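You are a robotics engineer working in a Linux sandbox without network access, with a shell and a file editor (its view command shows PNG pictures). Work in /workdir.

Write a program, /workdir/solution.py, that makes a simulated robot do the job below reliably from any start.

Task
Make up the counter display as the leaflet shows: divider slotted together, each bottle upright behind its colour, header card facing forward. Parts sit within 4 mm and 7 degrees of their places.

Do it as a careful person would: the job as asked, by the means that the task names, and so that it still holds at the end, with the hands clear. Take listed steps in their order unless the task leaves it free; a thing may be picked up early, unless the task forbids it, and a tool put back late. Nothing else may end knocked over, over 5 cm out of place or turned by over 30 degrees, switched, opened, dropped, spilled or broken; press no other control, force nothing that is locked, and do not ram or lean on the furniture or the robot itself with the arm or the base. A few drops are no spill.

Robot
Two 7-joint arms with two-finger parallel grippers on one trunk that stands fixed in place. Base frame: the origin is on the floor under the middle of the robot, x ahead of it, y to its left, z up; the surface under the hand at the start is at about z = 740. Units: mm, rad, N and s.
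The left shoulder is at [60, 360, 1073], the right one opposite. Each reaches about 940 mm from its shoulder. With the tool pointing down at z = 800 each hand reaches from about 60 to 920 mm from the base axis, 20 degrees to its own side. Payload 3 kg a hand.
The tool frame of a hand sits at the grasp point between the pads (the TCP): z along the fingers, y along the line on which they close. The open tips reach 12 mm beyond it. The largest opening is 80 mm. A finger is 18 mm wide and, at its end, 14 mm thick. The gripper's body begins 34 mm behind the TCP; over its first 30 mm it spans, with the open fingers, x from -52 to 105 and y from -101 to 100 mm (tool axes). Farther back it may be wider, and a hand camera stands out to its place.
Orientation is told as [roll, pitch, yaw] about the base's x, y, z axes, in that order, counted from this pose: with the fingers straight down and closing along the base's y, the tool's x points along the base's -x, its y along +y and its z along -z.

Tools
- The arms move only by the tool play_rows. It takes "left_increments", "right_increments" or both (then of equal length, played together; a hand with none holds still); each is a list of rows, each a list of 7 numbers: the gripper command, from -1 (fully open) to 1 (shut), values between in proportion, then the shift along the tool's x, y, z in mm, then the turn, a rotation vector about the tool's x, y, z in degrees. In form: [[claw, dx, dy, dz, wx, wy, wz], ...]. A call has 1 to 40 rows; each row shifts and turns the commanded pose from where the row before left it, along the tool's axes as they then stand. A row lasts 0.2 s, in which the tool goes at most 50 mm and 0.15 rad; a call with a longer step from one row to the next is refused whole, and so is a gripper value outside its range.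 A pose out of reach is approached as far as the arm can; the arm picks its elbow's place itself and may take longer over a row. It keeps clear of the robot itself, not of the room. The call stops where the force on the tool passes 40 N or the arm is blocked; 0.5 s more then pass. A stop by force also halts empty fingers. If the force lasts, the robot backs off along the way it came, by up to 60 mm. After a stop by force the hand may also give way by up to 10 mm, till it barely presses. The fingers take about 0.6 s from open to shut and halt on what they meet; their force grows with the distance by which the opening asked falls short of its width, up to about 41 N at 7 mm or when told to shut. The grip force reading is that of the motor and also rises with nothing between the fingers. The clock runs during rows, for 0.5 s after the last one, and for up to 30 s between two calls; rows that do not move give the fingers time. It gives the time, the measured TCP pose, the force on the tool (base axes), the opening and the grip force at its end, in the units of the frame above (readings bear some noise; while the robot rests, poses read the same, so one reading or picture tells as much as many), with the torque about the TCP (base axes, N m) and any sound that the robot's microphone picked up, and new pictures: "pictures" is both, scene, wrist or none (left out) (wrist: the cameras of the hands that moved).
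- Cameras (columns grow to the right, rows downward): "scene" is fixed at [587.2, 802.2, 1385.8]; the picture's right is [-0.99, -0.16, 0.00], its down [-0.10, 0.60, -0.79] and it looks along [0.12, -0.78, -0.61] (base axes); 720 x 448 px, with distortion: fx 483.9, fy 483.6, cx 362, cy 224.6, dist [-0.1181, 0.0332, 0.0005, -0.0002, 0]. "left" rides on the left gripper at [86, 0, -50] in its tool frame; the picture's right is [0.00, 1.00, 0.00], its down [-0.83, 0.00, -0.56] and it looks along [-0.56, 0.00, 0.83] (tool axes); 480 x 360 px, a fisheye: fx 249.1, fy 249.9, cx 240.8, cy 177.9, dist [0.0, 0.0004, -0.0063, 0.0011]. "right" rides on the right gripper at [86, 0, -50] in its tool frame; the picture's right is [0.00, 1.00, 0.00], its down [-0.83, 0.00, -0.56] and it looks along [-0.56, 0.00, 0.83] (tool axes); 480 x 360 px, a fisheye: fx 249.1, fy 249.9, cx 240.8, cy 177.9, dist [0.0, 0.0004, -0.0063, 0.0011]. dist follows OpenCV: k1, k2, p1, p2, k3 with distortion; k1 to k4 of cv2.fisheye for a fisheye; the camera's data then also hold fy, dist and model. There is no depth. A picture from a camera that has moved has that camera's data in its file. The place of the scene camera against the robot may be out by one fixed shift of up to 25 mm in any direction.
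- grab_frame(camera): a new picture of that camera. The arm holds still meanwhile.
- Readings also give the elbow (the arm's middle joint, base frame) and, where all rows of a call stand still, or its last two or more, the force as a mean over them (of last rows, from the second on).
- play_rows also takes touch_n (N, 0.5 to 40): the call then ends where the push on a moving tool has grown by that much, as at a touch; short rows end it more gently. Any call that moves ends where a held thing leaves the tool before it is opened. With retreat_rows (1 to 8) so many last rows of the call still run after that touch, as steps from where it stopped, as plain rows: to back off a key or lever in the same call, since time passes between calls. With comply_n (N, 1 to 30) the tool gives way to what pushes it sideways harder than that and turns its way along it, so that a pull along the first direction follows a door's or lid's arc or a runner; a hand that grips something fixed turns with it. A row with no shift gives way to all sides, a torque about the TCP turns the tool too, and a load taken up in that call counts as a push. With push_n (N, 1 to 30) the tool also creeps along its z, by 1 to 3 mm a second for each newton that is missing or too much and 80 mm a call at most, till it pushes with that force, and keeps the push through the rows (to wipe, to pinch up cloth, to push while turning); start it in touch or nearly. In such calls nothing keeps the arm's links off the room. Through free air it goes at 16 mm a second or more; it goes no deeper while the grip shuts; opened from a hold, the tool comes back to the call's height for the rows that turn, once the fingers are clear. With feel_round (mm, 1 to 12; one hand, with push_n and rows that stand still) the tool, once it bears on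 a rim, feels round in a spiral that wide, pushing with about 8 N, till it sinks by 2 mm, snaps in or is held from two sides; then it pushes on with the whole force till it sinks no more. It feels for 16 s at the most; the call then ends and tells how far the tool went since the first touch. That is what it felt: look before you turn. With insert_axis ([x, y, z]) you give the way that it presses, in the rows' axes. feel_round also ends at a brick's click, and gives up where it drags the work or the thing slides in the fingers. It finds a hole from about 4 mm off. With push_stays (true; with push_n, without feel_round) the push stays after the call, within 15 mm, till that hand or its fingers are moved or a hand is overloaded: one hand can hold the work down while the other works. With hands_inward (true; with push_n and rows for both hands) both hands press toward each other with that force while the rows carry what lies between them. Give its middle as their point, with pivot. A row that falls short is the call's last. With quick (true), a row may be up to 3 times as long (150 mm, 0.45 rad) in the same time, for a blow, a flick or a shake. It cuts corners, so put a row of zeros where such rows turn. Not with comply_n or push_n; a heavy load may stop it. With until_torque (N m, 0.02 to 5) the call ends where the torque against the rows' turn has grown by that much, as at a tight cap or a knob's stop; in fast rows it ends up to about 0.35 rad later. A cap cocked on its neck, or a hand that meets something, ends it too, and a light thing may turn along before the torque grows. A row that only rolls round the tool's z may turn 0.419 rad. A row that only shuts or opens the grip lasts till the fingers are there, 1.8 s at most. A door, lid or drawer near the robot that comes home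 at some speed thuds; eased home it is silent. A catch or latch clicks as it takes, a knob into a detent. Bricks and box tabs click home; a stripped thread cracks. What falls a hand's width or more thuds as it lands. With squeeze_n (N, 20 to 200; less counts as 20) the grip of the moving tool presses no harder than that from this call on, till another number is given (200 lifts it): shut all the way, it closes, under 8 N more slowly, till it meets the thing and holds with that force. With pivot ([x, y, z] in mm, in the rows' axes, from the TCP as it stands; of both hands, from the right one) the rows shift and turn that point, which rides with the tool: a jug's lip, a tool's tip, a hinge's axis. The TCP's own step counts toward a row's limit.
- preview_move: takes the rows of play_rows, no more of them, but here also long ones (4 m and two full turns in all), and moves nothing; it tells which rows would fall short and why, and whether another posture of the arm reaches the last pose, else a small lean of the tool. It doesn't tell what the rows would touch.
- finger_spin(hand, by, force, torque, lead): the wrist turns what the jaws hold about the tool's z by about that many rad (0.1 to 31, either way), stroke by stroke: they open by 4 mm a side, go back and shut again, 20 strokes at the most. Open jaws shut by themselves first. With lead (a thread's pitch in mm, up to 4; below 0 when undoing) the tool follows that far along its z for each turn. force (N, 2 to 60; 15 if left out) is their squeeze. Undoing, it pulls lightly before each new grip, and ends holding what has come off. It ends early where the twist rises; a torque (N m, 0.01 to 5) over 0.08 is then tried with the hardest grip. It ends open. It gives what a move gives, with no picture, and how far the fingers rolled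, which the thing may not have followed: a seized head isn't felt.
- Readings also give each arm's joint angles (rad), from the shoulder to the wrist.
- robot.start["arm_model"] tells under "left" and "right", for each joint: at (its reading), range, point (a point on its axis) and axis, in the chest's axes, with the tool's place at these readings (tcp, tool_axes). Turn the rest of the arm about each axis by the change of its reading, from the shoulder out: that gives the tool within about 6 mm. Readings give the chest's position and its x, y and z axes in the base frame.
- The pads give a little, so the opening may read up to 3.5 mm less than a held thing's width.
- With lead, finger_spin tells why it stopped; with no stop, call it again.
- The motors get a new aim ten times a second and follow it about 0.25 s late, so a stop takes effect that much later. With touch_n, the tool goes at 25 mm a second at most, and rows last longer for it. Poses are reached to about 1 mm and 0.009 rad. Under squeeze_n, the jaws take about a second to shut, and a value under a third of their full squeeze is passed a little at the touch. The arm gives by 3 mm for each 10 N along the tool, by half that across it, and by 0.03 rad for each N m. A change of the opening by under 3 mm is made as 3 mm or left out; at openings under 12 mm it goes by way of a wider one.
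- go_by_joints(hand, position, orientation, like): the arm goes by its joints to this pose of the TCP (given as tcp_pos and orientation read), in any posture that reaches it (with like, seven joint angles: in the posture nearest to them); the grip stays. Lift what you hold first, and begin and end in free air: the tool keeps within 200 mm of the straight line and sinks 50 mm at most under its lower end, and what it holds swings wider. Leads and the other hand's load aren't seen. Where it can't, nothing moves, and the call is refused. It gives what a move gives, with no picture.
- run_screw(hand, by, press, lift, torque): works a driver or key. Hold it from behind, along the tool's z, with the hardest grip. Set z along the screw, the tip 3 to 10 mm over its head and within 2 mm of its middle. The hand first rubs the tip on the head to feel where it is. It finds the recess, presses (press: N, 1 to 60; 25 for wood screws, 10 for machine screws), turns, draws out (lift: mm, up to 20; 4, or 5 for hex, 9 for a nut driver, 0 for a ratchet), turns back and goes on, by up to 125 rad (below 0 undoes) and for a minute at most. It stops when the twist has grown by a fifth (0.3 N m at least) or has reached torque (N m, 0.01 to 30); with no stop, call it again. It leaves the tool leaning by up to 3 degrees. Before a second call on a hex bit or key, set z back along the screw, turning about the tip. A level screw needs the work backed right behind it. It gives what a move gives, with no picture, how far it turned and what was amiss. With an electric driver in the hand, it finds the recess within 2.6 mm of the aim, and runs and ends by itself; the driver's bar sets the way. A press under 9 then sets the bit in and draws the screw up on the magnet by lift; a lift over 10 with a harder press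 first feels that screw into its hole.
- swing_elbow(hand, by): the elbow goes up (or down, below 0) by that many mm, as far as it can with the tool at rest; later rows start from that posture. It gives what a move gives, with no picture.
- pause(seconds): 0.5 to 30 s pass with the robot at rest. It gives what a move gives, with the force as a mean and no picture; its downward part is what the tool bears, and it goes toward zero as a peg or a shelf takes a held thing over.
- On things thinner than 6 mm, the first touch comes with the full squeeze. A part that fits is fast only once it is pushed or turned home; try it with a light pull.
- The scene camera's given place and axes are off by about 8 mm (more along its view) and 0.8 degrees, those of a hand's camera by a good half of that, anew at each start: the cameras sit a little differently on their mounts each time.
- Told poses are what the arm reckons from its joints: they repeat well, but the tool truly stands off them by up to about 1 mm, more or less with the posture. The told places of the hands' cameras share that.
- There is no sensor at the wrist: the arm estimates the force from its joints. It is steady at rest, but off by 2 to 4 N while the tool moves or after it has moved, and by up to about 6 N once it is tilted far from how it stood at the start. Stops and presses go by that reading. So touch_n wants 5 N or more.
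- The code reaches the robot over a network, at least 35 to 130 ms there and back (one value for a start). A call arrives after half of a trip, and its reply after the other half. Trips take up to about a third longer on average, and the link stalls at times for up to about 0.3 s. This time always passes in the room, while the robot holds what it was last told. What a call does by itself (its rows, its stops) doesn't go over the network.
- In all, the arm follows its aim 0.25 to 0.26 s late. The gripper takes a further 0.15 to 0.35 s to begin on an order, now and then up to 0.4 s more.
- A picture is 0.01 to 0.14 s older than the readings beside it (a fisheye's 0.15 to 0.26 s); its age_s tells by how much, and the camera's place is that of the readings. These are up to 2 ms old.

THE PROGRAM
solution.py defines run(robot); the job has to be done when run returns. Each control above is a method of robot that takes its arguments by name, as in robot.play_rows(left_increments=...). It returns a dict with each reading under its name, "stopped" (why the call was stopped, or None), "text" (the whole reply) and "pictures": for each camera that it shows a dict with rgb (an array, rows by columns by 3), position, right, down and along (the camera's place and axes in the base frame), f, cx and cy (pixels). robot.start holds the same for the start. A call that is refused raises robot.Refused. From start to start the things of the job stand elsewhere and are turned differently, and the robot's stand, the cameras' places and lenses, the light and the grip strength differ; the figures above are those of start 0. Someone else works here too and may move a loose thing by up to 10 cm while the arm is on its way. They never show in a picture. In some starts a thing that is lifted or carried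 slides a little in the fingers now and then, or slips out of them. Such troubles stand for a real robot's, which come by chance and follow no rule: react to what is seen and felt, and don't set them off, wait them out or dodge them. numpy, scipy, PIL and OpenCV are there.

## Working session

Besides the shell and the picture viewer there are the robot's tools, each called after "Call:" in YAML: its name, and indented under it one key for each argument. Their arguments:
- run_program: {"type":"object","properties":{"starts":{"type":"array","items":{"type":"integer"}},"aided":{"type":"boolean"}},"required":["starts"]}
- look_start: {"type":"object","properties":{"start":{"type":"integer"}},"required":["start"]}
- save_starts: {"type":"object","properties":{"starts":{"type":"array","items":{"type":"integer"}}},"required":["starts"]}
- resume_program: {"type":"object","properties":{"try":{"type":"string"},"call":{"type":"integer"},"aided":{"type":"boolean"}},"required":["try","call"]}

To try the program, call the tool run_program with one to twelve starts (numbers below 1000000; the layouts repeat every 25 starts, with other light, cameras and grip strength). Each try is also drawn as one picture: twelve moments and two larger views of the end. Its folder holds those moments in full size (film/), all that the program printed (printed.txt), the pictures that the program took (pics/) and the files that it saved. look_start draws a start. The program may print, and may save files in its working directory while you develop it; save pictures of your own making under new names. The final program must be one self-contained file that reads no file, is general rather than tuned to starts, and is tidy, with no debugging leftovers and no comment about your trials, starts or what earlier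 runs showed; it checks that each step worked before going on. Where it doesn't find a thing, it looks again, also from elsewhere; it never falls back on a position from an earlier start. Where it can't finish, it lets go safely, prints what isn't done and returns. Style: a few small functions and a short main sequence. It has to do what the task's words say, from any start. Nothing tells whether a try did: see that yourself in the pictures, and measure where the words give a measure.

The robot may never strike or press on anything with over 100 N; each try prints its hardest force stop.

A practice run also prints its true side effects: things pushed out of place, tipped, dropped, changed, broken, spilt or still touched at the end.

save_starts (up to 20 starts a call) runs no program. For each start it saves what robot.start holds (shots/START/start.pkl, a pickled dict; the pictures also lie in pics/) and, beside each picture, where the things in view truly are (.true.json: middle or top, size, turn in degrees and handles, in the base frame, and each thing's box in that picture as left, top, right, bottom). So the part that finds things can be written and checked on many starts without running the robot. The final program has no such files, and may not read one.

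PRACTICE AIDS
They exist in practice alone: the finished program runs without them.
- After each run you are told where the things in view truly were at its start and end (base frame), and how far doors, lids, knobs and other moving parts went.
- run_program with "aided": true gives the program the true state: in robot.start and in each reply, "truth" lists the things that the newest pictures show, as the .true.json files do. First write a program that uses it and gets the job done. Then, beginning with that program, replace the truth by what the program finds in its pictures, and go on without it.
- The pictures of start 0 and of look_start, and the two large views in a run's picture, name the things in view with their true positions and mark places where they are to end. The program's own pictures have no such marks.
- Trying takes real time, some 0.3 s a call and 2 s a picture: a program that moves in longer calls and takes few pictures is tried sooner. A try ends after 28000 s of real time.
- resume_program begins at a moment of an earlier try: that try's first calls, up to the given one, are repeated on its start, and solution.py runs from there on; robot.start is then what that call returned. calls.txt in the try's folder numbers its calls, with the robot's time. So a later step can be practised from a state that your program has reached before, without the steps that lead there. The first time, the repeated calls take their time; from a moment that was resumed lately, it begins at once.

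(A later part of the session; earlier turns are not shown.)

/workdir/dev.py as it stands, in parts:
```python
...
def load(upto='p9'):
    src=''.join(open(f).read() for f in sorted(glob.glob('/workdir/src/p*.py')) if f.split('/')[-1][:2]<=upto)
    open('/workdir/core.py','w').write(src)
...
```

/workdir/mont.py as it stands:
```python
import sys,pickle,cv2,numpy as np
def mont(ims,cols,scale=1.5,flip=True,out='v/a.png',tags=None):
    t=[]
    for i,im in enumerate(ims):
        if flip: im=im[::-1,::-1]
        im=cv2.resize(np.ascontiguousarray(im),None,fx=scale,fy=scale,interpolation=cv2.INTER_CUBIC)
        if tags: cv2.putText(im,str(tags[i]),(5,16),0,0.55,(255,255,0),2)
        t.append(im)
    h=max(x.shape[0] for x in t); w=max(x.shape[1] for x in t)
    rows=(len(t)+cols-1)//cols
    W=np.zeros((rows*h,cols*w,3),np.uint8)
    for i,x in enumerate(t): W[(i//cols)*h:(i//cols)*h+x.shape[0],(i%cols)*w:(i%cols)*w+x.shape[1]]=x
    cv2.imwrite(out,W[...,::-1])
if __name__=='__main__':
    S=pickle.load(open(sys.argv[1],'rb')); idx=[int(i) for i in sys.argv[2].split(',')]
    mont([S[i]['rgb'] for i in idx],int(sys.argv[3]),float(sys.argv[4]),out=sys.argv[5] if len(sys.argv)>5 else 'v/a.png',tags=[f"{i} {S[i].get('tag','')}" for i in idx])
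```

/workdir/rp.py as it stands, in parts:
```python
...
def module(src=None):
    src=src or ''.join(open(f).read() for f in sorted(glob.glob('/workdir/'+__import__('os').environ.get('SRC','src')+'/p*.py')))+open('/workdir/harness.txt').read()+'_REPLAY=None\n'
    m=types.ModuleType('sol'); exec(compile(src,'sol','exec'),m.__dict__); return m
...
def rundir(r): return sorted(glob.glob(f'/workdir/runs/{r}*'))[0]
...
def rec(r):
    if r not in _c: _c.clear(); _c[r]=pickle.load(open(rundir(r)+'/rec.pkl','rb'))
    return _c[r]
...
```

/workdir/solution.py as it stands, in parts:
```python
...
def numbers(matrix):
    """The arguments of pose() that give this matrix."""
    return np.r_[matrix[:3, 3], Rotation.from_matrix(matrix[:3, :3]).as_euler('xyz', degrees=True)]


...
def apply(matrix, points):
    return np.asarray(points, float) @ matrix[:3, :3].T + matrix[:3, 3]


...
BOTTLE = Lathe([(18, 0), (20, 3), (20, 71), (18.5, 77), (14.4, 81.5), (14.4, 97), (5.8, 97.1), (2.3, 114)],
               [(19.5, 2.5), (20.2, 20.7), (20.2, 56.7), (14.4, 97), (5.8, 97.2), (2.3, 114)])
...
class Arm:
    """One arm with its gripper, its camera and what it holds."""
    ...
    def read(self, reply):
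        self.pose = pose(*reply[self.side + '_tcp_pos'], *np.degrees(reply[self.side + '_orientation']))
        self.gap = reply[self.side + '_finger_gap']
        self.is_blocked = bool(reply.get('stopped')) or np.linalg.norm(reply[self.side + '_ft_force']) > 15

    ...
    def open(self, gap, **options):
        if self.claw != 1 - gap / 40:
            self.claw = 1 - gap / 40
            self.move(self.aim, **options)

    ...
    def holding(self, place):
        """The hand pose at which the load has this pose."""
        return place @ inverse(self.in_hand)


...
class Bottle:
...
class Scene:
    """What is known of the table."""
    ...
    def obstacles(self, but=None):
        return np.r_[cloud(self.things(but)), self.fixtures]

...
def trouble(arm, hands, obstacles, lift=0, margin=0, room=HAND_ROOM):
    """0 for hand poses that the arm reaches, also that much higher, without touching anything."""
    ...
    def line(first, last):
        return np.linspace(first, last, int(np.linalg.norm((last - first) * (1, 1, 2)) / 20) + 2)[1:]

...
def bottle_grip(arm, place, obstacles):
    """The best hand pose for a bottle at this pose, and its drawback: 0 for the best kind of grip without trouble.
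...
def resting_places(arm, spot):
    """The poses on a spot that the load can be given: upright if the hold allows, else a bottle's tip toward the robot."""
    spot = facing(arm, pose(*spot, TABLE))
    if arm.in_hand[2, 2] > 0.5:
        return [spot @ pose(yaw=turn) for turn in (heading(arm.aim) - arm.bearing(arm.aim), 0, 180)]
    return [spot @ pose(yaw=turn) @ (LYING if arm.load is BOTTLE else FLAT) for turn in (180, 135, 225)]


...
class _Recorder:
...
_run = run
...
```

Call:
run_program:
  starts: [252,253,254,255,256,257,258,259,260,261,262,263]

```text
start 252: the program ran to its end; ended at 1080 s after 746 calls; force stops 0; side effects: none; picture: runs/071_start252/film.png
truly, at the start (base frame, mm): counter box middle [770.0, -114.0, 771.0], turned 15.0 degrees; long divider strip middle [820.0, 210.0, 777.0], turned -85.0 degrees; short divider strip middle [655.0, 195.0, 777.0], turned -85.0 degrees; short divider strip middle [710.0, 200.0, 777.0], turned -85.0 degrees; short divider strip middle [765.0, 205.0, 777.0], turned -85.0 degrees; header card middle [873.0, 214.0, 833.0], turned -85.0 degrees; blue display bottle middle [752.0, -237.0, 797.0], turned -97.0 degrees; white display bottle middle [598.0, -310.0, 797.0], turned 24.0 degrees; pink display bottle middle [599.0, -452.0, 797.0], turned -126.0 degrees; orange display bottle middle [601.0, -182.0, 797.0], turned -135.0 degrees; blue display bottle middle [680.0, -464.0, 797.0], turned 173.0 degrees; white display bottle middle [825.0, -241.0, 797.0], turned -92.0 degrees; orange display bottle middle [746.0, -302.0, 797.0], turned -76.0 degrees; pink display bottle middle [777.0, -476.0, 797.0], turned -35.0 degrees; strip stand middle [765.0, 205.0, 752.0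], turned -85.0 degrees; purple display bottle middle [725.0, -382.0, 797.0], turned -67.0 degrees
truly, at the end (base frame, mm): counter box middle [663.0, -37.0, 771.0], turned 14.0 degrees; long divider strip middle [664.0, -41.0, 773.0], turned 14.0 degrees; short divider strip middle [664.0, -41.0, 773.0], turned -75.0 degrees; short divider strip middle [621.0, -52.0, 773.0], turned -74.0 degrees; short divider strip middle [708.0, -30.0, 773.0], turned -75.0 degrees; header card middle [653.0, 7.0, 829.0], turned 13.0 degrees; blue display bottle middle [724.0, -3.0, 801.0], turned -48.0 degrees; white display bottle middle [648.0, -67.0, 801.0], turned 77.0 degrees; pink display bottle middle [593.0, -34.0, 801.0], turned -58.0 degrees; orange display bottle middle [681.0, -12.0, 801.0], turned -95.0 degrees; blue display bottle middle [735.0, -47.0, 801.0], turned -118.0 degrees; white display bottle middle [636.0, -24.0, 801.0], turned -43.0 degrees; orange display bottle middle [693.0, -56.0, 801.0], turned -22.0 degrees; pink display bottle middle [606.0, -78.0, 801.0], turned 5.0 degrees; purple display bottle middle [725.0, -382.0, 797.0], turned -67.0 degrees
The display is made up.

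start 253: the program ran to its end; ended at 545 s after 344 calls; force stops 0; side effects: wj glue is still touched; picture: runs/071_start253/film.png
truly, at the start (base frame, mm): counter box middle [620.0, 122.0, 771.0], turned 101.0 degrees; long divider strip middle [747.0, 333.0, 777.0], turned -87.0 degrees; short divider strip middle [582.0, 324.0, 777.0], turned -87.0 degrees; short divider strip middle [637.0, 327.0, 777.0], turned -87.0 degrees; short divider strip middle [692.0, 330.0, 777.0], turned -87.0 degrees; header card middle [800.0, 336.0, 833.0], turned -87.0 degrees; blue display bottle middle [496.0, -132.0, 797.0], turned -148.0 degrees; white display bottle middle [488.0, -215.0, 797.0], turned -98.0 degrees; pink display bottle middle [509.0, -338.0, 797.0], turned -86.0 degrees; orange display bottle middle [639.0, -81.0, 797.0], turned -100.0 degrees; blue display bottle middle [575.0, -327.0, 797.0], turned -89.0 degrees; white display bottle middle [720.0, -70.0, 797.0], turned -100.0 degrees; orange display bottle middle [715.0, -258.0, 797.0], turned -112.0 degrees; pink display bottle middle [774.0, -321.0, 797.0], turned -95.0 degrees; purple display bottle middle [575.0, -232.0, 797.0], turned -67.0 degrees; strip stand middle [692.0, 330.0, 752.0], turned -87.0 degrees
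truly, at the end (base frame, mm): counter box middle [624.0, 125.0, 771.0], turned 136.0 degrees; long divider strip middle [626.0, 127.0, 773.0], turned -44.0 degrees; short divider strip middle [626.0, 127.0, 773.0], turned -134.0 degrees; short divider strip middle [659.0, 96.0, 773.0], turned -133.0 degrees; short divider strip middle [593.0, 159.0, 773.0], turned -133.0 degrees; header card middle [796.0, 422.0, 830.0], turned -87.0 degrees; blue display bottle middle [496.0, -132.0, 797.0], turned -148.0 degrees; white display bottle middle [488.0, -215.0, 797.0], turned -98.0 degrees; pink display bottle middle [509.0, -338.0, 797.0], turned -86.0 degrees; orange display bottle middle [432.0, -501.0, 1058.0], turned 64.0 degrees; blue display bottle middle [575.0, -327.0, 797.0], turned -89.0 degrees; white display bottle middle [720.0, -70.0, 797.0], turned -100.0 degrees; orange display bottle middle [715.0, -258.0, 797.0], turned -112.0 degrees; pink display bottle middle [774.0, -321.0, 797.0], turned -95.0 degrees; purple display bottle middle [575.0, -232.0, 797.0], turned -67.0 degrees
Stopped: there is no free spot on the table.
Stopped: there is no free spot on the table.
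Not in the display: the header, 8 of the bottles.

start 254: the program ran to its end; ended at 773 s after 516 calls; force stops 0; side effects: none; picture: runs/071_start254/film.png
truly, at the start (base frame, mm): counter box middle [605.0, -41.0, 771.0], turned 46.0 degrees; long divider strip middle [543.0, 309.0, 777.0], turned -69.0 degrees; short divider strip middle [390.0, 249.0, 777.0], turned -69.0 degrees; short divider strip middle [441.0, 269.0, 777.0], turned -69.0 degrees; short divider strip middle [492.0, 289.0, 777.0], turned -69.0 degrees; header card middle [593.0, 329.0, 833.0], turned -69.0 degrees; blue display bottle middle [461.0, -109.0, 797.0], turned -119.0 degrees; white display bottle middle [428.0, -226.0, 797.0], turned -87.0 degrees; pink display bottle middle [421.0, -295.0, 797.0], turned -119.0 degrees; orange display bottle middle [500.0, -200.0, 797.0], turned -114.0 degrees; blue display bottle middle [500.0, -402.0, 797.0], turned -100.0 degrees; white display bottle middle [620.0, -204.0, 797.0], turned -118.0 degrees; orange display bottle middle [679.0, -297.0, 797.0], turned -113.0 degrees; pink display bottle middle [666.0, -390.0, 797.0], turned 55.0 degrees; purple display bottle middle [525.0, -282.0, 797.0], turned -67.0 degrees; strip stand middle [492.0, 289.0, 752.0], turned -69.0 degrees
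truly, at the end (base frame, mm): counter box middle [601.0, -33.0, 771.0], turned 46.0 degrees; long divider strip middle [604.0, -35.0, 773.0], turned 46.0 degrees; short divider strip middle [604.0, -35.0, 773.0], turned 137.0 degrees; short divider strip middle [573.0, -68.0, 773.0], turned -43.0 degrees; short divider strip middle [635.0, -2.0, 773.0], turned 137.0 degrees; header card middle [568.0, -1.0, 829.0], turned 46.0 degrees; blue display bottle middle [635.0, 30.0, 801.0], turned -59.0 degrees; white display bottle middle [605.0, -67.0, 801.0], turned -16.0 degrees; pink display bottle middle [540.0, -68.0, 801.0], turned -38.0 degrees; orange display bottle middle [603.0, -2.0, 801.0], turned -43.0 degrees; blue display bottle middle [666.0, -2.0, 801.0], turned -3.0 degrees; white display bottle middle [572.0, -36.0, 801.0], turned -42.0 degrees; orange display bottle middle [636.0, -33.0, 801.0], turned -27.0 degrees; pink display bottle middle [573.0, -99.0, 801.0], turned 149.0 degrees; purple display bottle middle [525.0, -282.0, 797.0], turned -67.0 degrees; strip stand middle [496.0, 291.0, 752.0], turned -68.0 degrees
The display is made up.

start 255: the program ran to its end; ended at 867 s after 580 calls; force stops 0; side effects: none; picture: runs/071_start255/film.png
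truly, at the start (base frame, mm): counter box middle [770.0, -122.0, 771.0], turned -17.0 degrees; long divider strip middle [790.0, 183.0, 777.0], turned -75.0 degrees; short divider strip middle [631.0, 140.0, 777.0], turned -75.0 degrees; short divider strip middle [684.0, 154.0, 777.0], turned -75.0 degrees; short divider strip middle [737.0, 169.0, 777.0], turned -75.0 degrees; header card middle [842.0, 197.0, 833.0], turned -75.0 degrees; blue display bottle middle [616.0, -237.0, 797.0], turned -125.0 degrees; white display bottle middle [586.0, -332.0, 797.0], turned -52.0 degrees; pink display bottle middle [603.0, -412.0, 797.0], turned -117.0 degrees; orange display bottle middle [698.0, -289.0, 797.0], turned -102.0 degrees; blue display bottle middle [700.0, -502.0, 797.0], turned 42.0 degrees; white display bottle middle [839.0, -297.0, 797.0], turned 73.0 degrees; orange display bottle middle [927.0, -315.0, 797.0], turned -112.0 degrees; pink display bottle middle [815.0, -509.0, 797.0], turned -154.0 degrees; purple display bottle middle [725.0, -382.0, 797.0], turned -67.0 degrees
truly, at the end (base frame, mm): counter box middle [660.0, -54.0, 771.0], turned -18.0 degrees; long divider strip middle [658.0, -57.0, 773.0], turned 162.0 degrees; short divider strip middle [659.0, -57.0, 773.0], turned 72.0 degrees; short divider strip middle [616.0, -43.0, 773.0], turned 72.0 degrees; short divider strip middle [702.0, -72.0, 773.0], turned 71.0 degrees; header card middle [675.0, -11.0, 829.0], turned -18.0 degrees; blue display bottle middle [731.0, -57.0, 801.0], turned -111.0 degrees; white display bottle middle [646.0, -28.0, 801.0], turned -29.0 degrees; pink display bottle middle [602.0, -14.0, 801.0], turned -86.0 degrees; orange display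 bottle middle [689.0, -43.0, 801.0], turned -82.0 degrees; blue display bottle middle [716.0, -101.0, 801.0], turned 81.0 degrees; white display bottle middle [631.0, -72.0, 801.0], turned 95.0 degrees; orange display bottle middle [674.0, -87.0, 801.0], turned -88.0 degrees; pink display bottle middle [587.0, -58.0, 801.0], turned -117.0 degrees; purple display bottle middle [725.0, -382.0, 797.0], turned -67.0 degrees
The display is made up.

start 256: the program ran to its end; ended at 931 s after 613 calls; force stops 0; side effects: none; picture: runs/071_start256/film.png
truly, at the start (base frame, mm): counter box middle [744.0, 64.0, 771.0], turned 131.0 degrees; long divider strip middle [806.0, 312.0, 777.0], turned -60.0 degrees; short divider strip middle [662.0, 230.0, 777.0], turned -60.0 degrees; short divider strip middle [710.0, 258.0, 777.0], turned -60.0 degrees; short divider strip middle [758.0, 285.0, 777.0], turned -60.0 degrees; header card middle [852.0, 339.0, 833.0], turned -60.0 degrees; blue display bottle middle [674.0, -144.0, 797.0], turned -128.0 degrees; white display bottle middle [660.0, -220.0, 797.0], turned -76.0 degrees; pink display bottle middle [671.0, -306.0, 797.0], turned -53.0 degrees; orange display bottle middle [772.0, -109.0, 797.0], turned -104.0 degrees; blue display bottle middle [776.0, -359.0, 797.0], turned -74.0 degrees; white display bottle middle [886.0, -90.0, 797.0], turned -96.0 degrees; orange display bottle middle [894.0, -226.0, 797.0], turned -83.0 degrees; pink display bottle middle [920.0, -333.0, 797.0], turned -38.0 degrees; purple display bottle middle [775.0, -232.0, 797.0], turned -67.0 degrees; strip stand middle [758.0, 285.0, 752.0], turned -60.0 degrees
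truly, at the end (base frame, mm): counter box middle [689.0, 29.0, 771.0], turned 130.0 degrees; long divider strip middle [692.0, 32.0, 773.0], turned -50.0 degrees; short divider strip middle [692.0, 31.0, 773.0], turned -140.0 degrees; short divider strip middle [721.0, -3.0, 773.0], turned 41.0 degrees; short divider strip middle [663.0, 66.0, 773.0], turned -141.0 degrees; header card middle [655.0, 1.0, 829.0], turned 130.0 degrees; blue display bottle middle [631.0, 68.0, 801.0], turned 28.0 degrees; white display bottle middle [725.0, 29.0, 801.0], turned 86.0 degrees; pink display bottle middle [717.0, -34.0, 801.0], turned -92.0 degrees; orange display bottle middle [660.0, 34.0, 801.0], turned 51.0 degrees; blue display bottle middle [665.0, 99.0, 801.0], turned 101.0 degrees; white display bottle middle [689.0, 0.0, 801.0], turned 61.0 degrees; orange display bottle middle [696.0, 63.0, 801.0], turned 83.0 degrees; pink display bottle middle [752.0, -5.0, 801.0], turned 139.0 degrees
The display is made up.

start 257: the program ran to its end; ended at 845 s after 555 calls; force stops 0; side effects: none; picture: runs/071_start257/film.png
truly, at the start (base frame, mm): counter box middle [758.0, 187.0, 771.0], turned 167.0 degrees; long divider strip middle [672.0, 416.0, 777.0], turned -88.0 degrees; short divider strip middle [508.0, 410.0, 777.0], turned -88.0 degrees; short divider strip middle [563.0, 412.0, 777.0], turned -88.0 degrees; short divider strip middle [617.0, 414.0, 777.0], turned -88.0 degrees; header card middle [726.0, 418.0, 833.0], turned -88.0 degrees; blue display bottle middle [553.0, 1.0, 797.0], turned -122.0 degrees; white display bottle middle [536.0, -116.0, 797.0], turned -101.0 degrees; pink display bottle middle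 [548.0, -302.0, 797.0], turned 48.0 degrees; orange display bottle middle [647.0, -67.0, 797.0], turned -113.0 degrees; blue display bottle middle [519.0, -219.0, 797.0], turned -74.0 degrees; white display bottle middle [754.0, -60.0, 797.0], turned -109.0 degrees; orange display bottle middle [845.0, -174.0, 797.0], turned -104.0 degrees; pink display bottle middle [798.0, -277.0, 797.0], turned -59.0 degrees; purple display bottle middle [625.0, -182.0, 797.0], turned -67.0 degrees; strip stand middle [617.0, 414.0, 752.0], turned -88.0 degrees
truly, at the end (base frame, mm): counter box middle [641.0, 94.0, 771.0], turned 137.0 degrees; long divider strip middle [643.0, 97.0, 773.0], turned -44.0 degrees; short divider strip middle [643.0, 97.0, 773.0], turned -133.0 degrees; short divider strip middle [676.0, 66.0, 773.0], turned -134.0 degrees; short divider strip middle [610.0, 129.0, 773.0], turned -134.0 degrees; header card middle [610.0, 62.0, 829.0], turned 137.0 degrees; blue display bottle middle [578.0, 127.0, 801.0], turned 23.0 degrees; white display bottle middle [675.0, 98.0, 801.0], turned 54.0 degrees; pink display bottle middle [708.0, 68.0, 801.0], turned -137.0 degrees; orange display bottle middle [611.0, 96.0, 801.0], turned 43.0 degrees; blue display bottle middle [610.0, 160.0, 801.0], turned 92.0 degrees; white display bottle middle [643.0, 65.0, 801.0], turned 50.0 degrees; orange display bottle middle [642.0, 130.0, 801.0], turned 64.0 degrees; pink display bottle middle [678.0, 33.0, 801.0], turned 117.0 degrees; strip stand middle [615.0, 414.0, 752.0], turned -88.0 degrees
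The display is made up.

start 258: the program ran to its end; ended at 830 s after 543 calls; force stops 0; side effects: none; picture: runs/071_start258/film.png
truly, at the start (base frame, mm): counter box middle [522.0, 23.0, 771.0], turned 145.0 degrees; long divider strip middle [649.0, 275.0, 777.0], turned -74.0 degrees; short divider strip middle [490.0, 230.0, 777.0], turned -74.0 degrees; short divider strip middle [543.0, 245.0, 777.0], turned -74.0 degrees; short divider strip middle [596.0, 260.0, 777.0], turned -74.0 degrees; header card middle [700.0, 289.0, 833.0], turned -74.0 degrees; blue display bottle middle [414.0, -168.0, 797.0], turned -141.0 degrees; white display bottle middle [453.0, -287.0, 797.0], turned -95.0 degrees; pink display bottle middle [373.0, -352.0, 797.0], turned -74.0 degrees; orange display bottle middle [518.0, -128.0, 797.0], turned -109.0 degrees; blue display bottle middle [514.0, -358.0, 797.0], turned -157.0 degrees; white display bottle middle [683.0, -127.0, 797.0], turned -70.0 degrees; orange display bottle middle [724.0, -208.0, 797.0], turned 117.0 degrees; pink display bottle middle [628.0, -278.0, 797.0], turned -78.0 degrees; purple display bottle middle [525.0, -282.0, 797.0], turned -67.0 degrees; strip stand middle [596.0, 260.0, 752.0], turned -74.0 degrees
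truly, at the end (base frame, mm): counter box middle [520.0, 27.0, 771.0], turned 148.0 degrees; long divider strip middle [522.0, 30.0, 773.0], turned 147.0 degrees; short divider strip middle [522.0, 30.0, 773.0], turned -123.0 degrees; short divider strip middle [560.0, 6.0, 773.0], turned -123.0 degrees; short divider strip middle [484.0, 55.0, 773.0], turned -120.0 degrees; header card middle [496.0, -11.0, 829.0], turned 148.0 degrees; blue display bottle middle [453.0, 49.0, 801.0], turned 22.0 degrees; white display bottle middle [554.0, 37.0, 801.0], turned 89.0 degrees; pink display bottle middle [592.0, 14.0, 801.0], turned 114.0 degrees; orange display bottle middle [491.0, 23.0, 801.0], turned 57.0 degrees; blue display bottle middle [476.0, 85.0, 801.0], turned 41.0 degrees; white display bottle middle [530.0, -1.0, 801.0], turned 102.0 degrees; orange display bottle middle [515.0, 61.0, 801.0], turned 83.0 degrees; pink display bottle middle [569.0, -25.0, 801.0], turned 107.0 degrees; purple display bottle middle [525.0, -282.0, 797.0], turned -67.0 degrees; strip stand middle [593.0, 259.0, 752.0], turned -74.0 degrees
The display is made up.

start 259: the program ran to its end; ended at 1121 s after 710 calls; force stops 0; side effects: none; picture: runs/071_start259/film.png
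truly, at the start (base frame, mm): counter box middle [760.0, 134.0, 771.0], turned 174.0 degrees; long divider strip middle [875.0, 406.0, 777.0], turned -120.0 degrees; short divider strip middle [732.0, 489.0, 777.0], turned -120.0 degrees; short divider strip middle [780.0, 462.0, 777.0], turned -120.0 degrees; short divider strip middle [827.0, 434.0, 777.0], turned -120.0 degrees; header card middle [921.0, 379.0, 833.0], turned -120.0 degrees; blue display bottle middle [633.0, 16.0, 797.0], turned -139.0 degrees; white display bottle middle [637.0, -173.0, 797.0], turned -44.0 degrees; pink display bottle middle [646.0, -308.0, 797.0], turned -82.0 degrees; orange display bottle middle [665.0, -83.0, 797.0], turned -128.0 degrees; blue display bottle middle [725.0, -249.0, 797.0], turned -94.0 degrees; white display bottle middle [804.0, -37.0, 797.0], turned -72.0 degrees; orange display bottle middle [824.0, -164.0, 797.0], turned -142.0 degrees; pink display bottle middle [938.0, -161.0, 797.0], turned -90.0 degrees; purple display bottle middle [725.0, -182.0, 797.0], turned -67.0 degrees
truly, at the end (base frame, mm): counter box middle [630.0, 57.0, 771.0], turned 176.0 degrees; long divider strip middle [630.0, 61.0, 773.0], turned 176.0 degrees; short divider strip middle [630.0, 61.0, 773.0], turned -94.0 degrees; short divider strip middle [675.0, 58.0, 773.0], turned -95.0 degrees; short divider strip middle [585.0, 64.0, 773.0], turned -94.0 degrees; header card middle [626.0, 14.0, 829.0], turned 176.0 degrees; blue display bottle middle [560.0, 44.0, 801.0], turned 48.0 degrees; white display bottle middle [654.0, 83.0, 801.0], turned 159.0 degrees; pink display bottle middle [694.0, 33.0, 801.0], turned 164.0 degrees; orange display bottle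 middle [605.0, 40.0, 801.0], turned 68.0 degrees; blue display bottle middle [562.0, 87.0, 801.0], turned 119.0 degrees; white display bottle middle [650.0, 37.0, 801.0], turned 125.0 degrees; orange display bottle middle [608.0, 86.0, 801.0], turned 64.0 degrees; pink display bottle middle [699.0, 78.0, 801.0], turned 141.0 degrees
The display is made up.

start 260: the program ran to its end; ended at 875 s after 610 calls; force stops 0; side effects: none; picture: runs/071_start260/film.png
truly, at the start (base frame, mm): counter box middle [651.0, 32.0, 771.0], turned -119.0 degrees; long divider strip middle [771.0, 247.0, 777.0], turned -112.0 degrees; short divider strip middle [618.0, 309.0, 777.0], turned -112.0 degrees; short divider strip middle [669.0, 288.0, 777.0], turned -112.0 degrees; short divider strip middle [720.0, 268.0, 777.0], turned -112.0 degrees; header card middle [821.0, 228.0, 833.0], turned -112.0 degrees; blue display bottle middle [678.0, -131.0, 797.0], turned -83.0 degrees; white display bottle middle [582.0, -272.0, 797.0], turned -104.0 degrees; pink display bottle middle [550.0, -392.0, 797.0], turned -108.0 degrees; orange display bottle middle [601.0, -204.0, 797.0], turned -75.0 degrees; blue display bottle middle [655.0, -401.0, 797.0], turned -72.0 degrees; white display bottle middle [877.0, -82.0, 797.0], turned -87.0 degrees; orange display bottle middle [837.0, -189.0, 797.0], turned -130.0 degrees; pink display bottle middle [743.0, -256.0, 797.0], turned -99.0 degrees; purple display bottle middle [675.0, -282.0, 797.0], turned -67.0 degrees; strip stand middle [720.0, 268.0, 752.0], turned -112.0 degrees
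truly, at the end (base frame, mm): counter box middle [646.0, 30.0, 771.0], turned -116.0 degrees; long divider strip middle [642.0, 32.0, 773.0], turned -117.0 degrees; short divider strip middle [643.0, 32.0, 773.0], turned -27.0 degrees; short divider strip middle [622.0, -9.0, 773.0], turned -27.0 degrees; header card middle [685.0, 10.0, 829.0], turned -117.0 degrees; blue display bottle middle [633.0, -39.0, 801.0], turned -175.0 degrees; white display bottle middle [633.0, 62.0, 801.0], turned 175.0 degrees; pink display bottle middle [652.0, 103.0, 801.0], turned -176.0 degrees; orange display bottle middle [654.0, 1.0, 801.0], turned -162.0 degrees; blue display bottle middle [593.0, -18.0, 801.0], turned -140.0 degrees; white display bottle middle [673.0, 42.0, 801.0], turned -177.0 degrees; orange display bottle middle [613.0, 21.0, 801.0], turned 145.0 degrees; pink display bottle middle [693.0, 82.0, 801.0], turned -179.0 degrees; purple display bottle middle [675.0, -282.0, 797.0], turned -67.0 degrees
The display is made up.

start 261: the program ran to its end; ended at 852 s after 585 calls; force stops 0; side effects: none; picture: runs/071_start261/film.png
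truly, at the start (base frame, mm): counter box middle [629.0, 162.0, 771.0], turned -16.0 degrees; long divider strip middle [795.0, 375.0, 777.0], turned -62.0 degrees; short divider strip middle [649.0, 298.0, 777.0], turned -62.0 degrees; short divider strip middle [697.0, 324.0, 777.0], turned -62.0 degrees; short divider strip middle [746.0, 350.0, 777.0], turned -62.0 degrees; header card middle [842.0, 400.0, 833.0], turned -62.0 degrees; blue display bottle middle [559.0, -157.0, 797.0], turned -93.0 degrees; white display bottle middle [569.0, -248.0, 797.0], turned -81.0 degrees; pink display bottle middle [562.0, -334.0, 797.0], turned -102.0 degrees; orange display bottle middle [758.0, -68.0, 797.0], turned -98.0 degrees; blue display bottle middle [677.0, -345.0, 797.0], turned -64.0 degrees; white display bottle middle [673.0, -38.0, 797.0], turned -64.0 degrees; orange display bottle middle [798.0, -151.0, 797.0], turned -144.0 degrees; pink display bottle middle [858.0, -257.0, 797.0], turned -88.0 degrees; purple display bottle middle [675.0, -232.0, 797.0], turned -67.0 degrees; strip stand middle [746.0, 350.0, 752.0], turned -62.0 degrees
truly, at the end (base frame, mm): counter box middle [615.0, 151.0, 771.0], turned -46.0 degrees; long divider strip middle [613.0, 148.0, 773.0], turned -46.0 degrees; short divider strip middle [613.0, 148.0, 773.0], turned 44.0 degrees; short divider strip middle [582.0, 180.0, 773.0], turned 45.0 degrees; short divider strip middle [645.0, 116.0, 773.0], turned 44.0 degrees; header card middle [648.0, 181.0, 829.0], turned -46.0 degrees; blue display bottle middle [676.0, 115.0, 801.0], turned -116.0 degrees; white display bottle middle [582.0, 148.0, 801.0], turned -94.0 degrees; pink display bottle middle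 [550.0, 180.0, 801.0], turned -105.0 degrees; orange display bottle middle [646.0, 147.0, 801.0], turned -121.0 degrees; blue display bottle middle [644.0, 82.0, 801.0], turned -66.0 degrees; white display bottle middle [614.0, 180.0, 801.0], turned -93.0 degrees; orange display bottle middle [613.0, 115.0, 801.0], turned -161.0 degrees; pink display bottle middle [581.0, 211.0, 801.0], turned -95.0 degrees
The display is made up.

start 262: the program ran to its end; ended at 833 s after 537 calls; force stops 0; side effects: none; picture: runs/071_start262/film.png
truly, at the start (base frame, mm): counter box middle [693.0, -20.0, 771.0], turned 176.0 degrees; long divider strip middle [709.0, 255.0, 777.0], turned -111.0 degrees; short divider strip middle [555.0, 313.0, 777.0], turned -111.0 degrees; short divider strip middle [606.0, 294.0, 777.0], turned -111.0 degrees; short divider strip middle [658.0, 274.0, 777.0], turned -111.0 degrees; header card middle [759.0, 236.0, 833.0], turned -111.0 degrees; blue display bottle middle [553.0, -132.0, 797.0], turned -97.0 degrees; white display bottle middle [464.0, -262.0, 797.0], turned -56.0 degrees; pink display bottle middle [457.0, -451.0, 797.0], turned 125.0 degrees; orange display bottle middle [592.0, -233.0, 797.0], turned 110.0 degrees; blue display bottle middle [537.0, -440.0, 797.0], turned -104.0 degrees; white display bottle middle [763.0, -199.0, 797.0], turned -95.0 degrees; orange display bottle middle [776.0, -323.0, 797.0], turned -89.0 degrees; pink display bottle middle [666.0, -416.0, 797.0], turned -106.0 degrees; purple display bottle middle [575.0, -332.0, 797.0], turned -67.0 degrees; strip stand middle [658.0, 274.0, 752.0], turned -111.0 degrees
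truly, at the end (base frame, mm): counter box middle [641.0, 13.0, 771.0], turned 179.0 degrees; long divider strip middle [641.0, 17.0, 773.0], turned 178.0 degrees; short divider strip middle [640.0, 17.0, 773.0], turned -91.0 degrees; short divider strip middle [686.0, 16.0, 773.0], turned -91.0 degrees; short divider strip middle [596.0, 18.0, 773.0], turned -92.0 degrees; header card middle [639.0, -31.0, 829.0], turned 179.0 degrees; blue display bottle middle [572.0, -5.0, 801.0], turned 102.0 degrees; white display bottle middle [664.0, 38.0, 801.0], turned 154.0 degrees; pink display bottle middle [709.0, 37.0, 801.0], turned 2.0 degrees; orange display bottle middle [618.0, -5.0, 801.0], turned -40.0 degrees; blue display bottle middle [573.0, 41.0, 801.0], turned 129.0 degrees; white display bottle middle [662.0, -7.0, 801.0], turned 116.0 degrees; orange display bottle middle [619.0, 40.0, 801.0], turned 132.0 degrees; pink display bottle middle [707.0, -8.0, 801.0], turned 123.0 degrees; purple display bottle middle [575.0, -332.0, 797.0], turned -67.0 degrees
The display is made up.

start 263: the program ran to its end; ended at 844 s after 577 calls; force stops 0; side effects: none; picture: runs/071_start263/film.png
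truly, at the start (base frame, mm): counter box middle [733.0, -53.0, 771.0], turned -162.0 degrees; long divider strip middle [866.0, 152.0, 777.0], turned -103.0 degrees; short divider strip middle [705.0, 189.0, 777.0], turned -103.0 degrees; short divider strip middle [759.0, 176.0, 777.0], turned -103.0 degrees; short divider strip middle [812.0, 164.0, 777.0], turned -103.0 degrees; header card middle [918.0, 140.0, 833.0], turned -103.0 degrees; blue display bottle middle [731.0, -197.0, 797.0], turned -104.0 degrees; white display bottle middle [649.0, -393.0, 797.0], turned -93.0 degrees; pink display bottle middle [583.0, -437.0, 797.0], turned -78.0 degrees; orange display bottle middle [630.0, -284.0, 797.0], turned -100.0 degrees; blue display bottle middle [700.0, -456.0, 797.0], turned -74.0 degrees; white display bottle middle [801.0, -243.0, 797.0], turned -97.0 degrees; orange display bottle middle [816.0, -344.0, 797.0], turned -99.0 degrees; pink display bottle middle [817.0, -453.0, 797.0], turned -35.0 degrees; purple display bottle middle [725.0, -382.0, 797.0], turned -67.0 degrees; strip stand middle [812.0, 164.0, 752.0], turned -103.0 degrees
truly, at the end (base frame, mm): counter box middle [697.0, -26.0, 771.0], turned -89.0 degrees; long divider strip middle [693.0, -26.0, 773.0], turned -89.0 degrees; short divider strip middle [693.0, -26.0, 773.0], turned 2.0 degrees; short divider strip middle [692.0, 19.0, 773.0], turned 1.0 degrees; short divider strip middle [693.0, -71.0, 773.0], turned -178.0 degrees; header card middle [741.0, -26.0, 829.0], turned -89.0 degrees; blue display bottle middle [718.0, -95.0, 801.0], turned -162.0 degrees; white display bottle middle [669.0, -4.0, 801.0], turned -133.0 degrees; pink display bottle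 middle [713.0, 41.0, 801.0], turned -113.0 degrees; orange display bottle middle [716.0, -48.0, 801.0], turned -152.0 degrees; blue display bottle middle [671.0, -95.0, 801.0], turned -109.0 degrees; white display bottle middle [715.0, -3.0, 801.0], turned -150.0 degrees; orange display bottle middle [671.0, -49.0, 801.0], turned -144.0 degrees; pink display bottle middle [669.0, 41.0, 801.0], turned -71.0 degrees; purple display bottle middle [725.0, -382.0, 797.0], turned -67.0 degrees
The display is made up.
```

```bash
cd /workdir; W=150 ./sm 071; W=170 ./lg 071_start253 310 345 all; python rp.py 071_start253 322-344 3 1.2
```

```text
== 071_start252
517 SETBACK something slipped out of the right hand
555 SETBACK something slipped out of the right hand
592 SETBACK something slipped out of the right hand
647 SETBACK a grip missed
746 cpu 88.52
== 071_start253
211 from side [4.3 -13.4 -0.5] 1.82 near [4.8 1.3 1.0] 1.56
222 from side [0.3 -0.4 2.0] 1.85 near [0.4 -0.4 1.9] 1.85
306 SETBACK something slipped out of the right hand
342 STOPPED there is no free spot on the table
342 STOPPED there is no free spot on the table
344 cpu 60.07
== 071_start254
516 cpu 56.28
== 071_start255
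580 cpu 62.31
== 071_start256
390 SETBACK a bottle doesn't go in
613 cpu 62.70
== 071_start257
555 cpu 60.51
== 071_start258
402 SETBACK a bottle doesn't go in
543 cpu 58.19
== 071_start259
250 from side [9.2 -20.3 -51.8] 1.89 near [13.4 -1.8 0.7] 0.90
261 from side [2.1 0.0 0.1] 1.72 near [1.9 1.3 2.4] 1.68
444 SETBACK something slipped out of the right hand
626 SETBACK the right arm is held up
632 SETBACK a bottle doesn't go in
710 cpu 125.89
== 071_start260
610 cpu 60.76
== 071_start261
220 from side [-2.8 -5.6 -16.5] 1.88 near [-4.6 2.4 0.9] 1.37
231 from side [0.1 0.3 1.5] 1.86 near [0.1 0.3 1.5] 1.84
585 cpu 65.32
== 071_start262
537 cpu 60.81
== 071_start263
577 cpu 69.33
312   r swing [720.0 -330.0 1080.0 0.0 0.0 -30.0] e [0.4 -0.0 -0.1 0.2 0.1 -0.0] 
315   r swing [720.0 -100.0 1080.0 0.0 0.0 -30.0] e [-0.2 0.4 -0.1 -0.1 0.0 -0.1] 
318   r swing [480.0 -100.0 1080.0 0.0 0.0 -30.0] e [0.2 -0.1 0.0 0.2 0.0 -0.3] 
321   r swing [619.0 113.8 1060.0 0.0 0.0 100.3] e [0.2 -0.0 -0.1 0.2 0.1 -0.2] 
324   r swing [619.0 113.8 1060.0 0.0 0.0 -68.7] e [-0.2 0.6 0.0 0.0 -0.1 -0.1] 
326   seen white [490.0 -220.0]  1.64
326   seen purple [575.0 -230.0]  1.62
326   seen orange [710.0 -255.0]  1.62
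326   seen pink [510.0 -340.0]  1.62
326   seen blue [575.0 -330.0]  1.58
326   seen blue [495.0 -130.0]  1.58
326   seen white [715.0 -75.0]  1.54
326   seen pink [770.0 -320.0]  1.54
326   seen orange [615.0 -10.0] 110 1.29
326   seen white [775.0 -170.0] 90 1.06
327   r [619.5 114.2 1060.0 0.0 -0.1 -68.8] e [0.2 0.0 -0.0 0.0 -0.0 0.1] g 47.60 F (0.20 0.60 0.70) 
328   r swing [615.0 -10.0 990.0 0.0 0.0 32.2] e [0.3 -0.8 0.1 0.1 0.2 -0.0] 
329   r [615.0 -10.0 930.0 0.0 0.0 32.2] e [0.2 1.1 -0.1 -0.3 -0.3 -0.2] g 47.60 F (-0.30 0.60 1.20) 
331   bottle orange [679.1 82.5] 0.45 0.44
331   spot orange up [679.1 82.5] 0.69 0.00 lying [613.4 -3.4] 1.38 0.56
332   r [614.9 -9.7 990.0 -0.1 -0.1 32.2] e [-0.0 0.9 0.0 -0.3 -0.2 -0.1] g 47.60 F (-0.40 -0.50 -0.30) 
333   r [613.4 -3.4 930.0 0.0 0.0 32.8] e [0.0 0.5 -0.7 0.0 0.0 0.2] g 47.60 F (0.00 -0.20 0.80) 
335   bottle orange [678.1 82.0] 0.38 0.33
335   spot orange up [678.1 82.0] 0.70 0.00 lying [613.4 -3.1] 1.37 0.65
335 bottle grip [623.0 -33.7 760.0 0.0 0.0 107.3] 1.00
336   r [613.4 -3.3 929.8 0.0 0.0 32.8] e [-0.1 0.3 -0.2 0.1 0.0 0.2] g 59.60 F (-0.40 0.10 1.20) 
337   r [613.3 -3.3 990.0 0.0 0.0 32.9] e [-0.5 -0.1 -0.3 -0.0 0.0 0.1] g 59.60 F (0.70 0.90 0.50) 
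338   r swing [623.0 -33.7 990.0 0.0 0.0 107.3] e [0.2 -0.4 0.0 -0.1 0.1 0.0] 
339   r [623.0 -33.7 805.0 0.0 0.0 107.3] e [-0.0 0.7 0.3 -0.1 0.0 -0.0] g 59.60 F (-0.60 0.00 1.10) 
340   r [623.0 -33.7 805.1 0.0 0.0 107.3] e [0.1 0.9 -0.2 -0.1 0.1 -0.0] g 59.60 F (-0.90 -0.30 0.50) 
341   r [623.0 -33.7 760.0 0.0 0.0 107.3] e [0.6 0.4 -0.3 -0.1 0.1 -0.0] g 59.60 F (-0.40 0.10 1.20) 
342   r [622.8 -33.6 759.9 -0.0 0.0 107.3] e [0.0 -0.1 -0.1 0.1 -0.3 -0.0] g 38.10 F (-0.10 1.10 1.00) 
342 STOPPED there is no free spot on the table
342 STOPPED there is no free spot on the table
343   r [622.8 -33.5 990.0 -0.0 -0.0 107.3] e [-0.4 0.2 0.1 0.2 -0.2 -0.0] g 38.00 F (-0.60 -0.90 -0.60) 
344   r [400.0 -500.0 1060.0 0.0 0.0 0.0] e [-0.1 -0.8 1.1 0.3 0.2 0.0] g 38.00 F (0.50 1.30 -1.10) 
344 cpu 60.07
```

View /workdir/v/a.png

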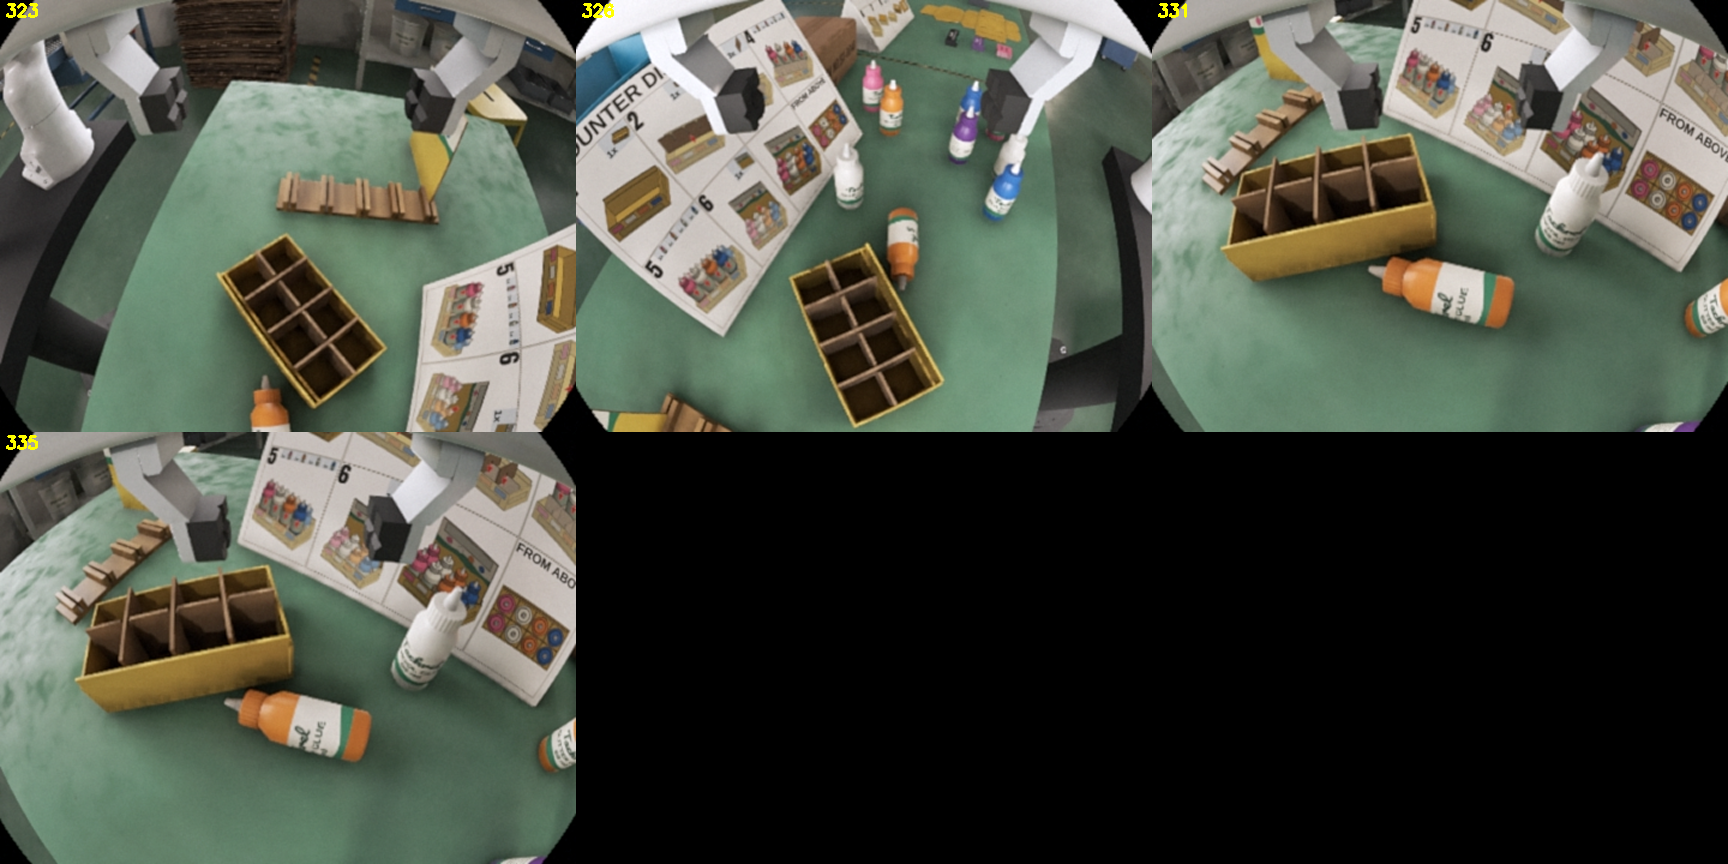

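```bash
cd /workdir && cat >> rp.py <<'E'

def live(r,n):
    """(module,left,right,scene) of the current sources replayed over run r for n calls; cached"""
    import os
    f=f'/workdir/lv_{r}_{n}.pk'
    if not os.path.exists(f):
        m=module(open(rundir(r)+'/solution.py').read()); got={}; fn=m.make_up_display
        def g(*a): got['s']=a; fn(*a)
        m.make_up_display=g; m._REC=m._Recorder(None,rec(r),n); m.print=lambda *a:None
        try: m._run(m._REC)
        except m._End: pass
        l,rr,o=got['s']; nm={id(getattr(m,k)):k for k in ('SHORT','LONG','HEADER','BOTTLE')}
        arms=[{**{k:getattr(a,k) for k in ('side','outward','shoulder','aside','mount','gains','claw','in_hand','pose','gap','aim','last_held')},'load':nm.get(id(a.load))} for a in (l,rr)]
        hs=[{k:getattr(h,k) for k in ('place','home','settled','parts','shifted')} for h in (o.box,o.stand)]
        pickle.dump((arms,hs,[(b.colour,b.place) for b in o.bottles],{k:getattr(o,k) for k in ('slots','misses','handled','homes','labels','spots','fixtures','bounds','edge','end')}),open(f,'wb'))
    arms,hs,bs,rest=pickle.load(open(f,'rb')); out=[]
    for d in arms:
        a=Arm.__new__(Arm); a.__dict__.update(d); a.load=getattr(M,d['load']) if d['load'] else None; out.append(a)
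    out[0].other,out[1].other=out[1],out[0]; sc=Scene(); sc.__dict__.update(rest); sc.box.__dict__.update(hs[0]); sc.stand.__dict__.update(hs[1]); sc.bottles=[Bottle(*b) for b in bs]
    return out[0],out[1],sc
def planview(sc,extra=()):
    im=np.full((700,1300,3),255,np.uint8); f=lambda p:(int(650-p[1]),int(1050-p[0]))
    for p in sc.obstacles(): cv2.circle(im,f(p),1,(0,0,255) if p[2]>785 else (0,160,0),-1)
    cv2.line(im,f((sc.edge,sc.end)),f((sc.edge,-650)),(0,0,0)); cv2.line(im,f((sc.edge,sc.end)),f((1100,sc.end)),(0,0,0))
    for p,c in extra: cv2.circle(im,f(p),3,c,-1)
    return im
E
cat > t75.py <<'E'
from rp import *
l,r,sc=live('071_start253',342)
print(sc.edge,sc.end,sc.spots[0],sc.spots[-1],numbers(r.in_hand),r.load is BOTTLE)
obs=sc.obstacles(); fp=KDTree(obs[:,:2]); ex=[]
for spot in sc.spots[::1]:
    c=(200,200,200); lv=0
    for place in resting_places(r,spot):
        k=0
        if fp.query(apply(place,BOTTLE.points)[:,:2])[0].min()>25:
            k=1
            if trouble(r,r.holding(place),obs,50)==0:
                k=2
                d=bottle_grip(r,place,obs)[1]
                k=4 if d==0 else 3 if d<1 else 2
        lv=max(lv,k)
    ex.append((spot,[(220,220,220),(120,120,120),(255,160,0),(255,0,255),(255,0,0)][lv]))
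mont([planview(sc,ex)],1,0.9,True,'/workdir/v/a.png',[0])
E
python t75.py; W=170 ./lg 071_start259 612 640 all;  W=170 ./lg 071_start252 640 648 all
```

```text
371.0 671.8389446372751 [ 490. -500.] [790. 595.] [-25.   0.   0.   0.  90.   0.] True
612   r [801.9 -215.7 990.0 0.1 39.9 -168.9] e [0.4 0.1 0.3 -0.1 -0.0 0.0] g 48.00 F (0.10 -1.90 -1.50) 
613   r swing [820.8 -211.8 990.0 0.0 0.0 11.0] e [0.2 0.1 0.0 -0.2 -0.3 0.1] 
614   r [830.0 -210.0 930.0 0.0 0.0 11.0] e [-0.0 -0.2 0.6 0.2 0.3 0.1] g 48.00 F (0.20 1.10 -0.60) 
616   bottle pink [829.5 -211.6] 0.80 0.83
616 bottle grip [829.5 -211.6 833.5 0.0 0.0 10.9] 0.00
617   r [829.5 -211.6 878.5 0.0 0.0 10.9] e [-0.0 0.7 0.3 0.2 0.2 -0.3] g 48.00 F (1.00 -0.60 -2.80) 
619   bottle pink [829.5 -211.8] 0.81 0.75
620   r [829.5 -211.8 878.6 0.0 0.0 10.9] e [-0.0 1.0 0.2 0.2 0.2 -0.3] g 48.00 F (1.00 -0.50 -2.50) 
621   r [829.5 -211.8 833.5 0.0 0.0 10.9] e [-0.8 0.0 0.1 0.2 0.2 0.3] g 48.00 F (1.00 -0.10 -1.40) 
622   r [829.3 -211.9 833.5 0.1 0.0 11.0] e [-0.6 0.1 0.3 0.2 0.1 0.2] g 26.90 F (1.00 -0.10 -1.50) 
623   r [829.2 -211.9 848.5 0.1 0.1 11.0] e [-0.8 -0.2 -1.2 0.1 0.2 0.1] g 26.90 F (1.20 -0.90 -2.20) 
625 bottle_in_hand [1.9 0.1 -93.5 -0.0 0.0 0.0] 0.66
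626   r [699.6 81.1 967.5 0.0 0.0 -139.1] e [79.3 258.5 -117.1 -0.2 0.0 -177.2] g 9.80 F (0.80 -0.30 -0.80) stopped in row 5 (right hand): the held thing left the tool; t
626 SETBACK the right arm is held up
628 set down [815.0 -165.0 850.0 0.0 0.0 43.7]
629   r [815.0 -165.0 876.0 0.0 0.0 43.7] e [-0.4 -0.2 -0.4 -0.1 0.1 -0.1] g 9.80 F (-0.30 -0.20 -2.70) 
630   r [815.0 -165.0 844.0 0.0 0.0 43.7] e [0.5 -0.9 6.6 -0.2 0.0 -0.1] g 9.80 F (0.20 -0.20 -1.90) TOUCH 8
631   r [816.0 -165.3 850.6 -0.2 0.0 43.6] e [-0.8 0.3 -0.1 0.0 0.0 -0.0] g 30.80 F (0.10 0.00 -1.30) 
632   r [815.7 -165.2 895.6 -0.2 0.0 43.6] e [-0.7 0.3 -0.2 0.0 0.0 0.0] g 30.80 F (0.60 0.40 -2.40) 
632 SETBACK a bottle doesn't go in
633   r [812.5 -166.1 990.0 -0.2 0.0 43.6] e [-0.4 -0.5 -0.7 0.1 0.1 0.0] g 30.80 F (0.40 -0.50 -3.10) 
634   r [812.5 -166.2 989.8 -0.2 0.0 43.6] e [-0.4 -0.5 -0.0 -0.0 -0.0 -0.0] g 47.90 F (0.30 -0.30 -2.50) 
635   r swing [812.0 -165.8 990.0 0.0 0.0 14.5] e [0.1 0.4 -0.1 -0.1 0.0 -0.1] 
636   r [815.0 -165.0 930.0 0.0 0.0 14.5] e [0.5 0.2 -0.3 -0.1 0.0 -0.1] g 47.90 F (0.60 -0.20 -1.90) 
638   bottle pink [817.2 -167.2] 0.80 0.83
638 bottle grip [817.2 -167.2 833.5 0.0 0.0 14.3] 0.00
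639   r [817.2 -167.2 878.5 0.0 0.0 14.3] e [-0.2 -0.7 0.7 -0.1 -0.1 0.0] g 47.90 F (0.10 0.80 -0.90) 
640   r [745.1 -590.1 990.0 0.0 0.0 -18.5] e [-0.3 -0.4 -0.3 0.1 0.0 0.0] g 48.00 F (0.20 -0.20 0.00) 
641   r swing [723.8 -543.4 990.0 0.0 45.0 115.7] e [0.1 0.5 0.2 -0.1 -0.0 0.2] 
642   r [723.8 -543.4 793.3 0.0 45.0 115.7] e [0.3 -1.3 -0.3 0.1 0.0 -0.1] g 48.00 F (2.20 0.30 -1.60) 
643   r [723.9 -543.5 793.3 0.0 45.0 115.7] e [-0.1 -1.1 0.1 -0.0 -0.1 0.0] g 48.00 F (2.80 0.70 -1.40) 
644   r [737.6 -572.1 761.5 0.0 45.0 115.7] e [0.1 -0.1 -0.2 0.1 -0.1 0.0] g 48.00 F (1.40 -0.60 1.80) 
645   r [737.6 -572.1 761.5 0.0 45.0 115.7] e [-0.0 -0.0 -0.1 -0.0 -0.1 0.0] g 36.70 F (1.60 -0.70 2.00) 
646   r [737.7 -572.1 761.4 0.0 45.0 115.7] e [0.0 -0.0 -0.2 0.1 -0.0 0.0] g 47.70 F (1.30 -0.70 1.70) 
647   r [724.2 -543.3 793.1 0.0 45.0 115.6] e [-0.4 0.4 0.5 -0.1 0.0 0.0] g 47.70 F (1.50 0.70 2.60) 
647 SETBACK a grip missed
648   r [724.1 -543.4 990.0 0.0 45.0 115.7] e [0.2 0.6 -0.5 0.1 0.0 0.0] g 47.70 F (3.60 0.70 2.50) 
```

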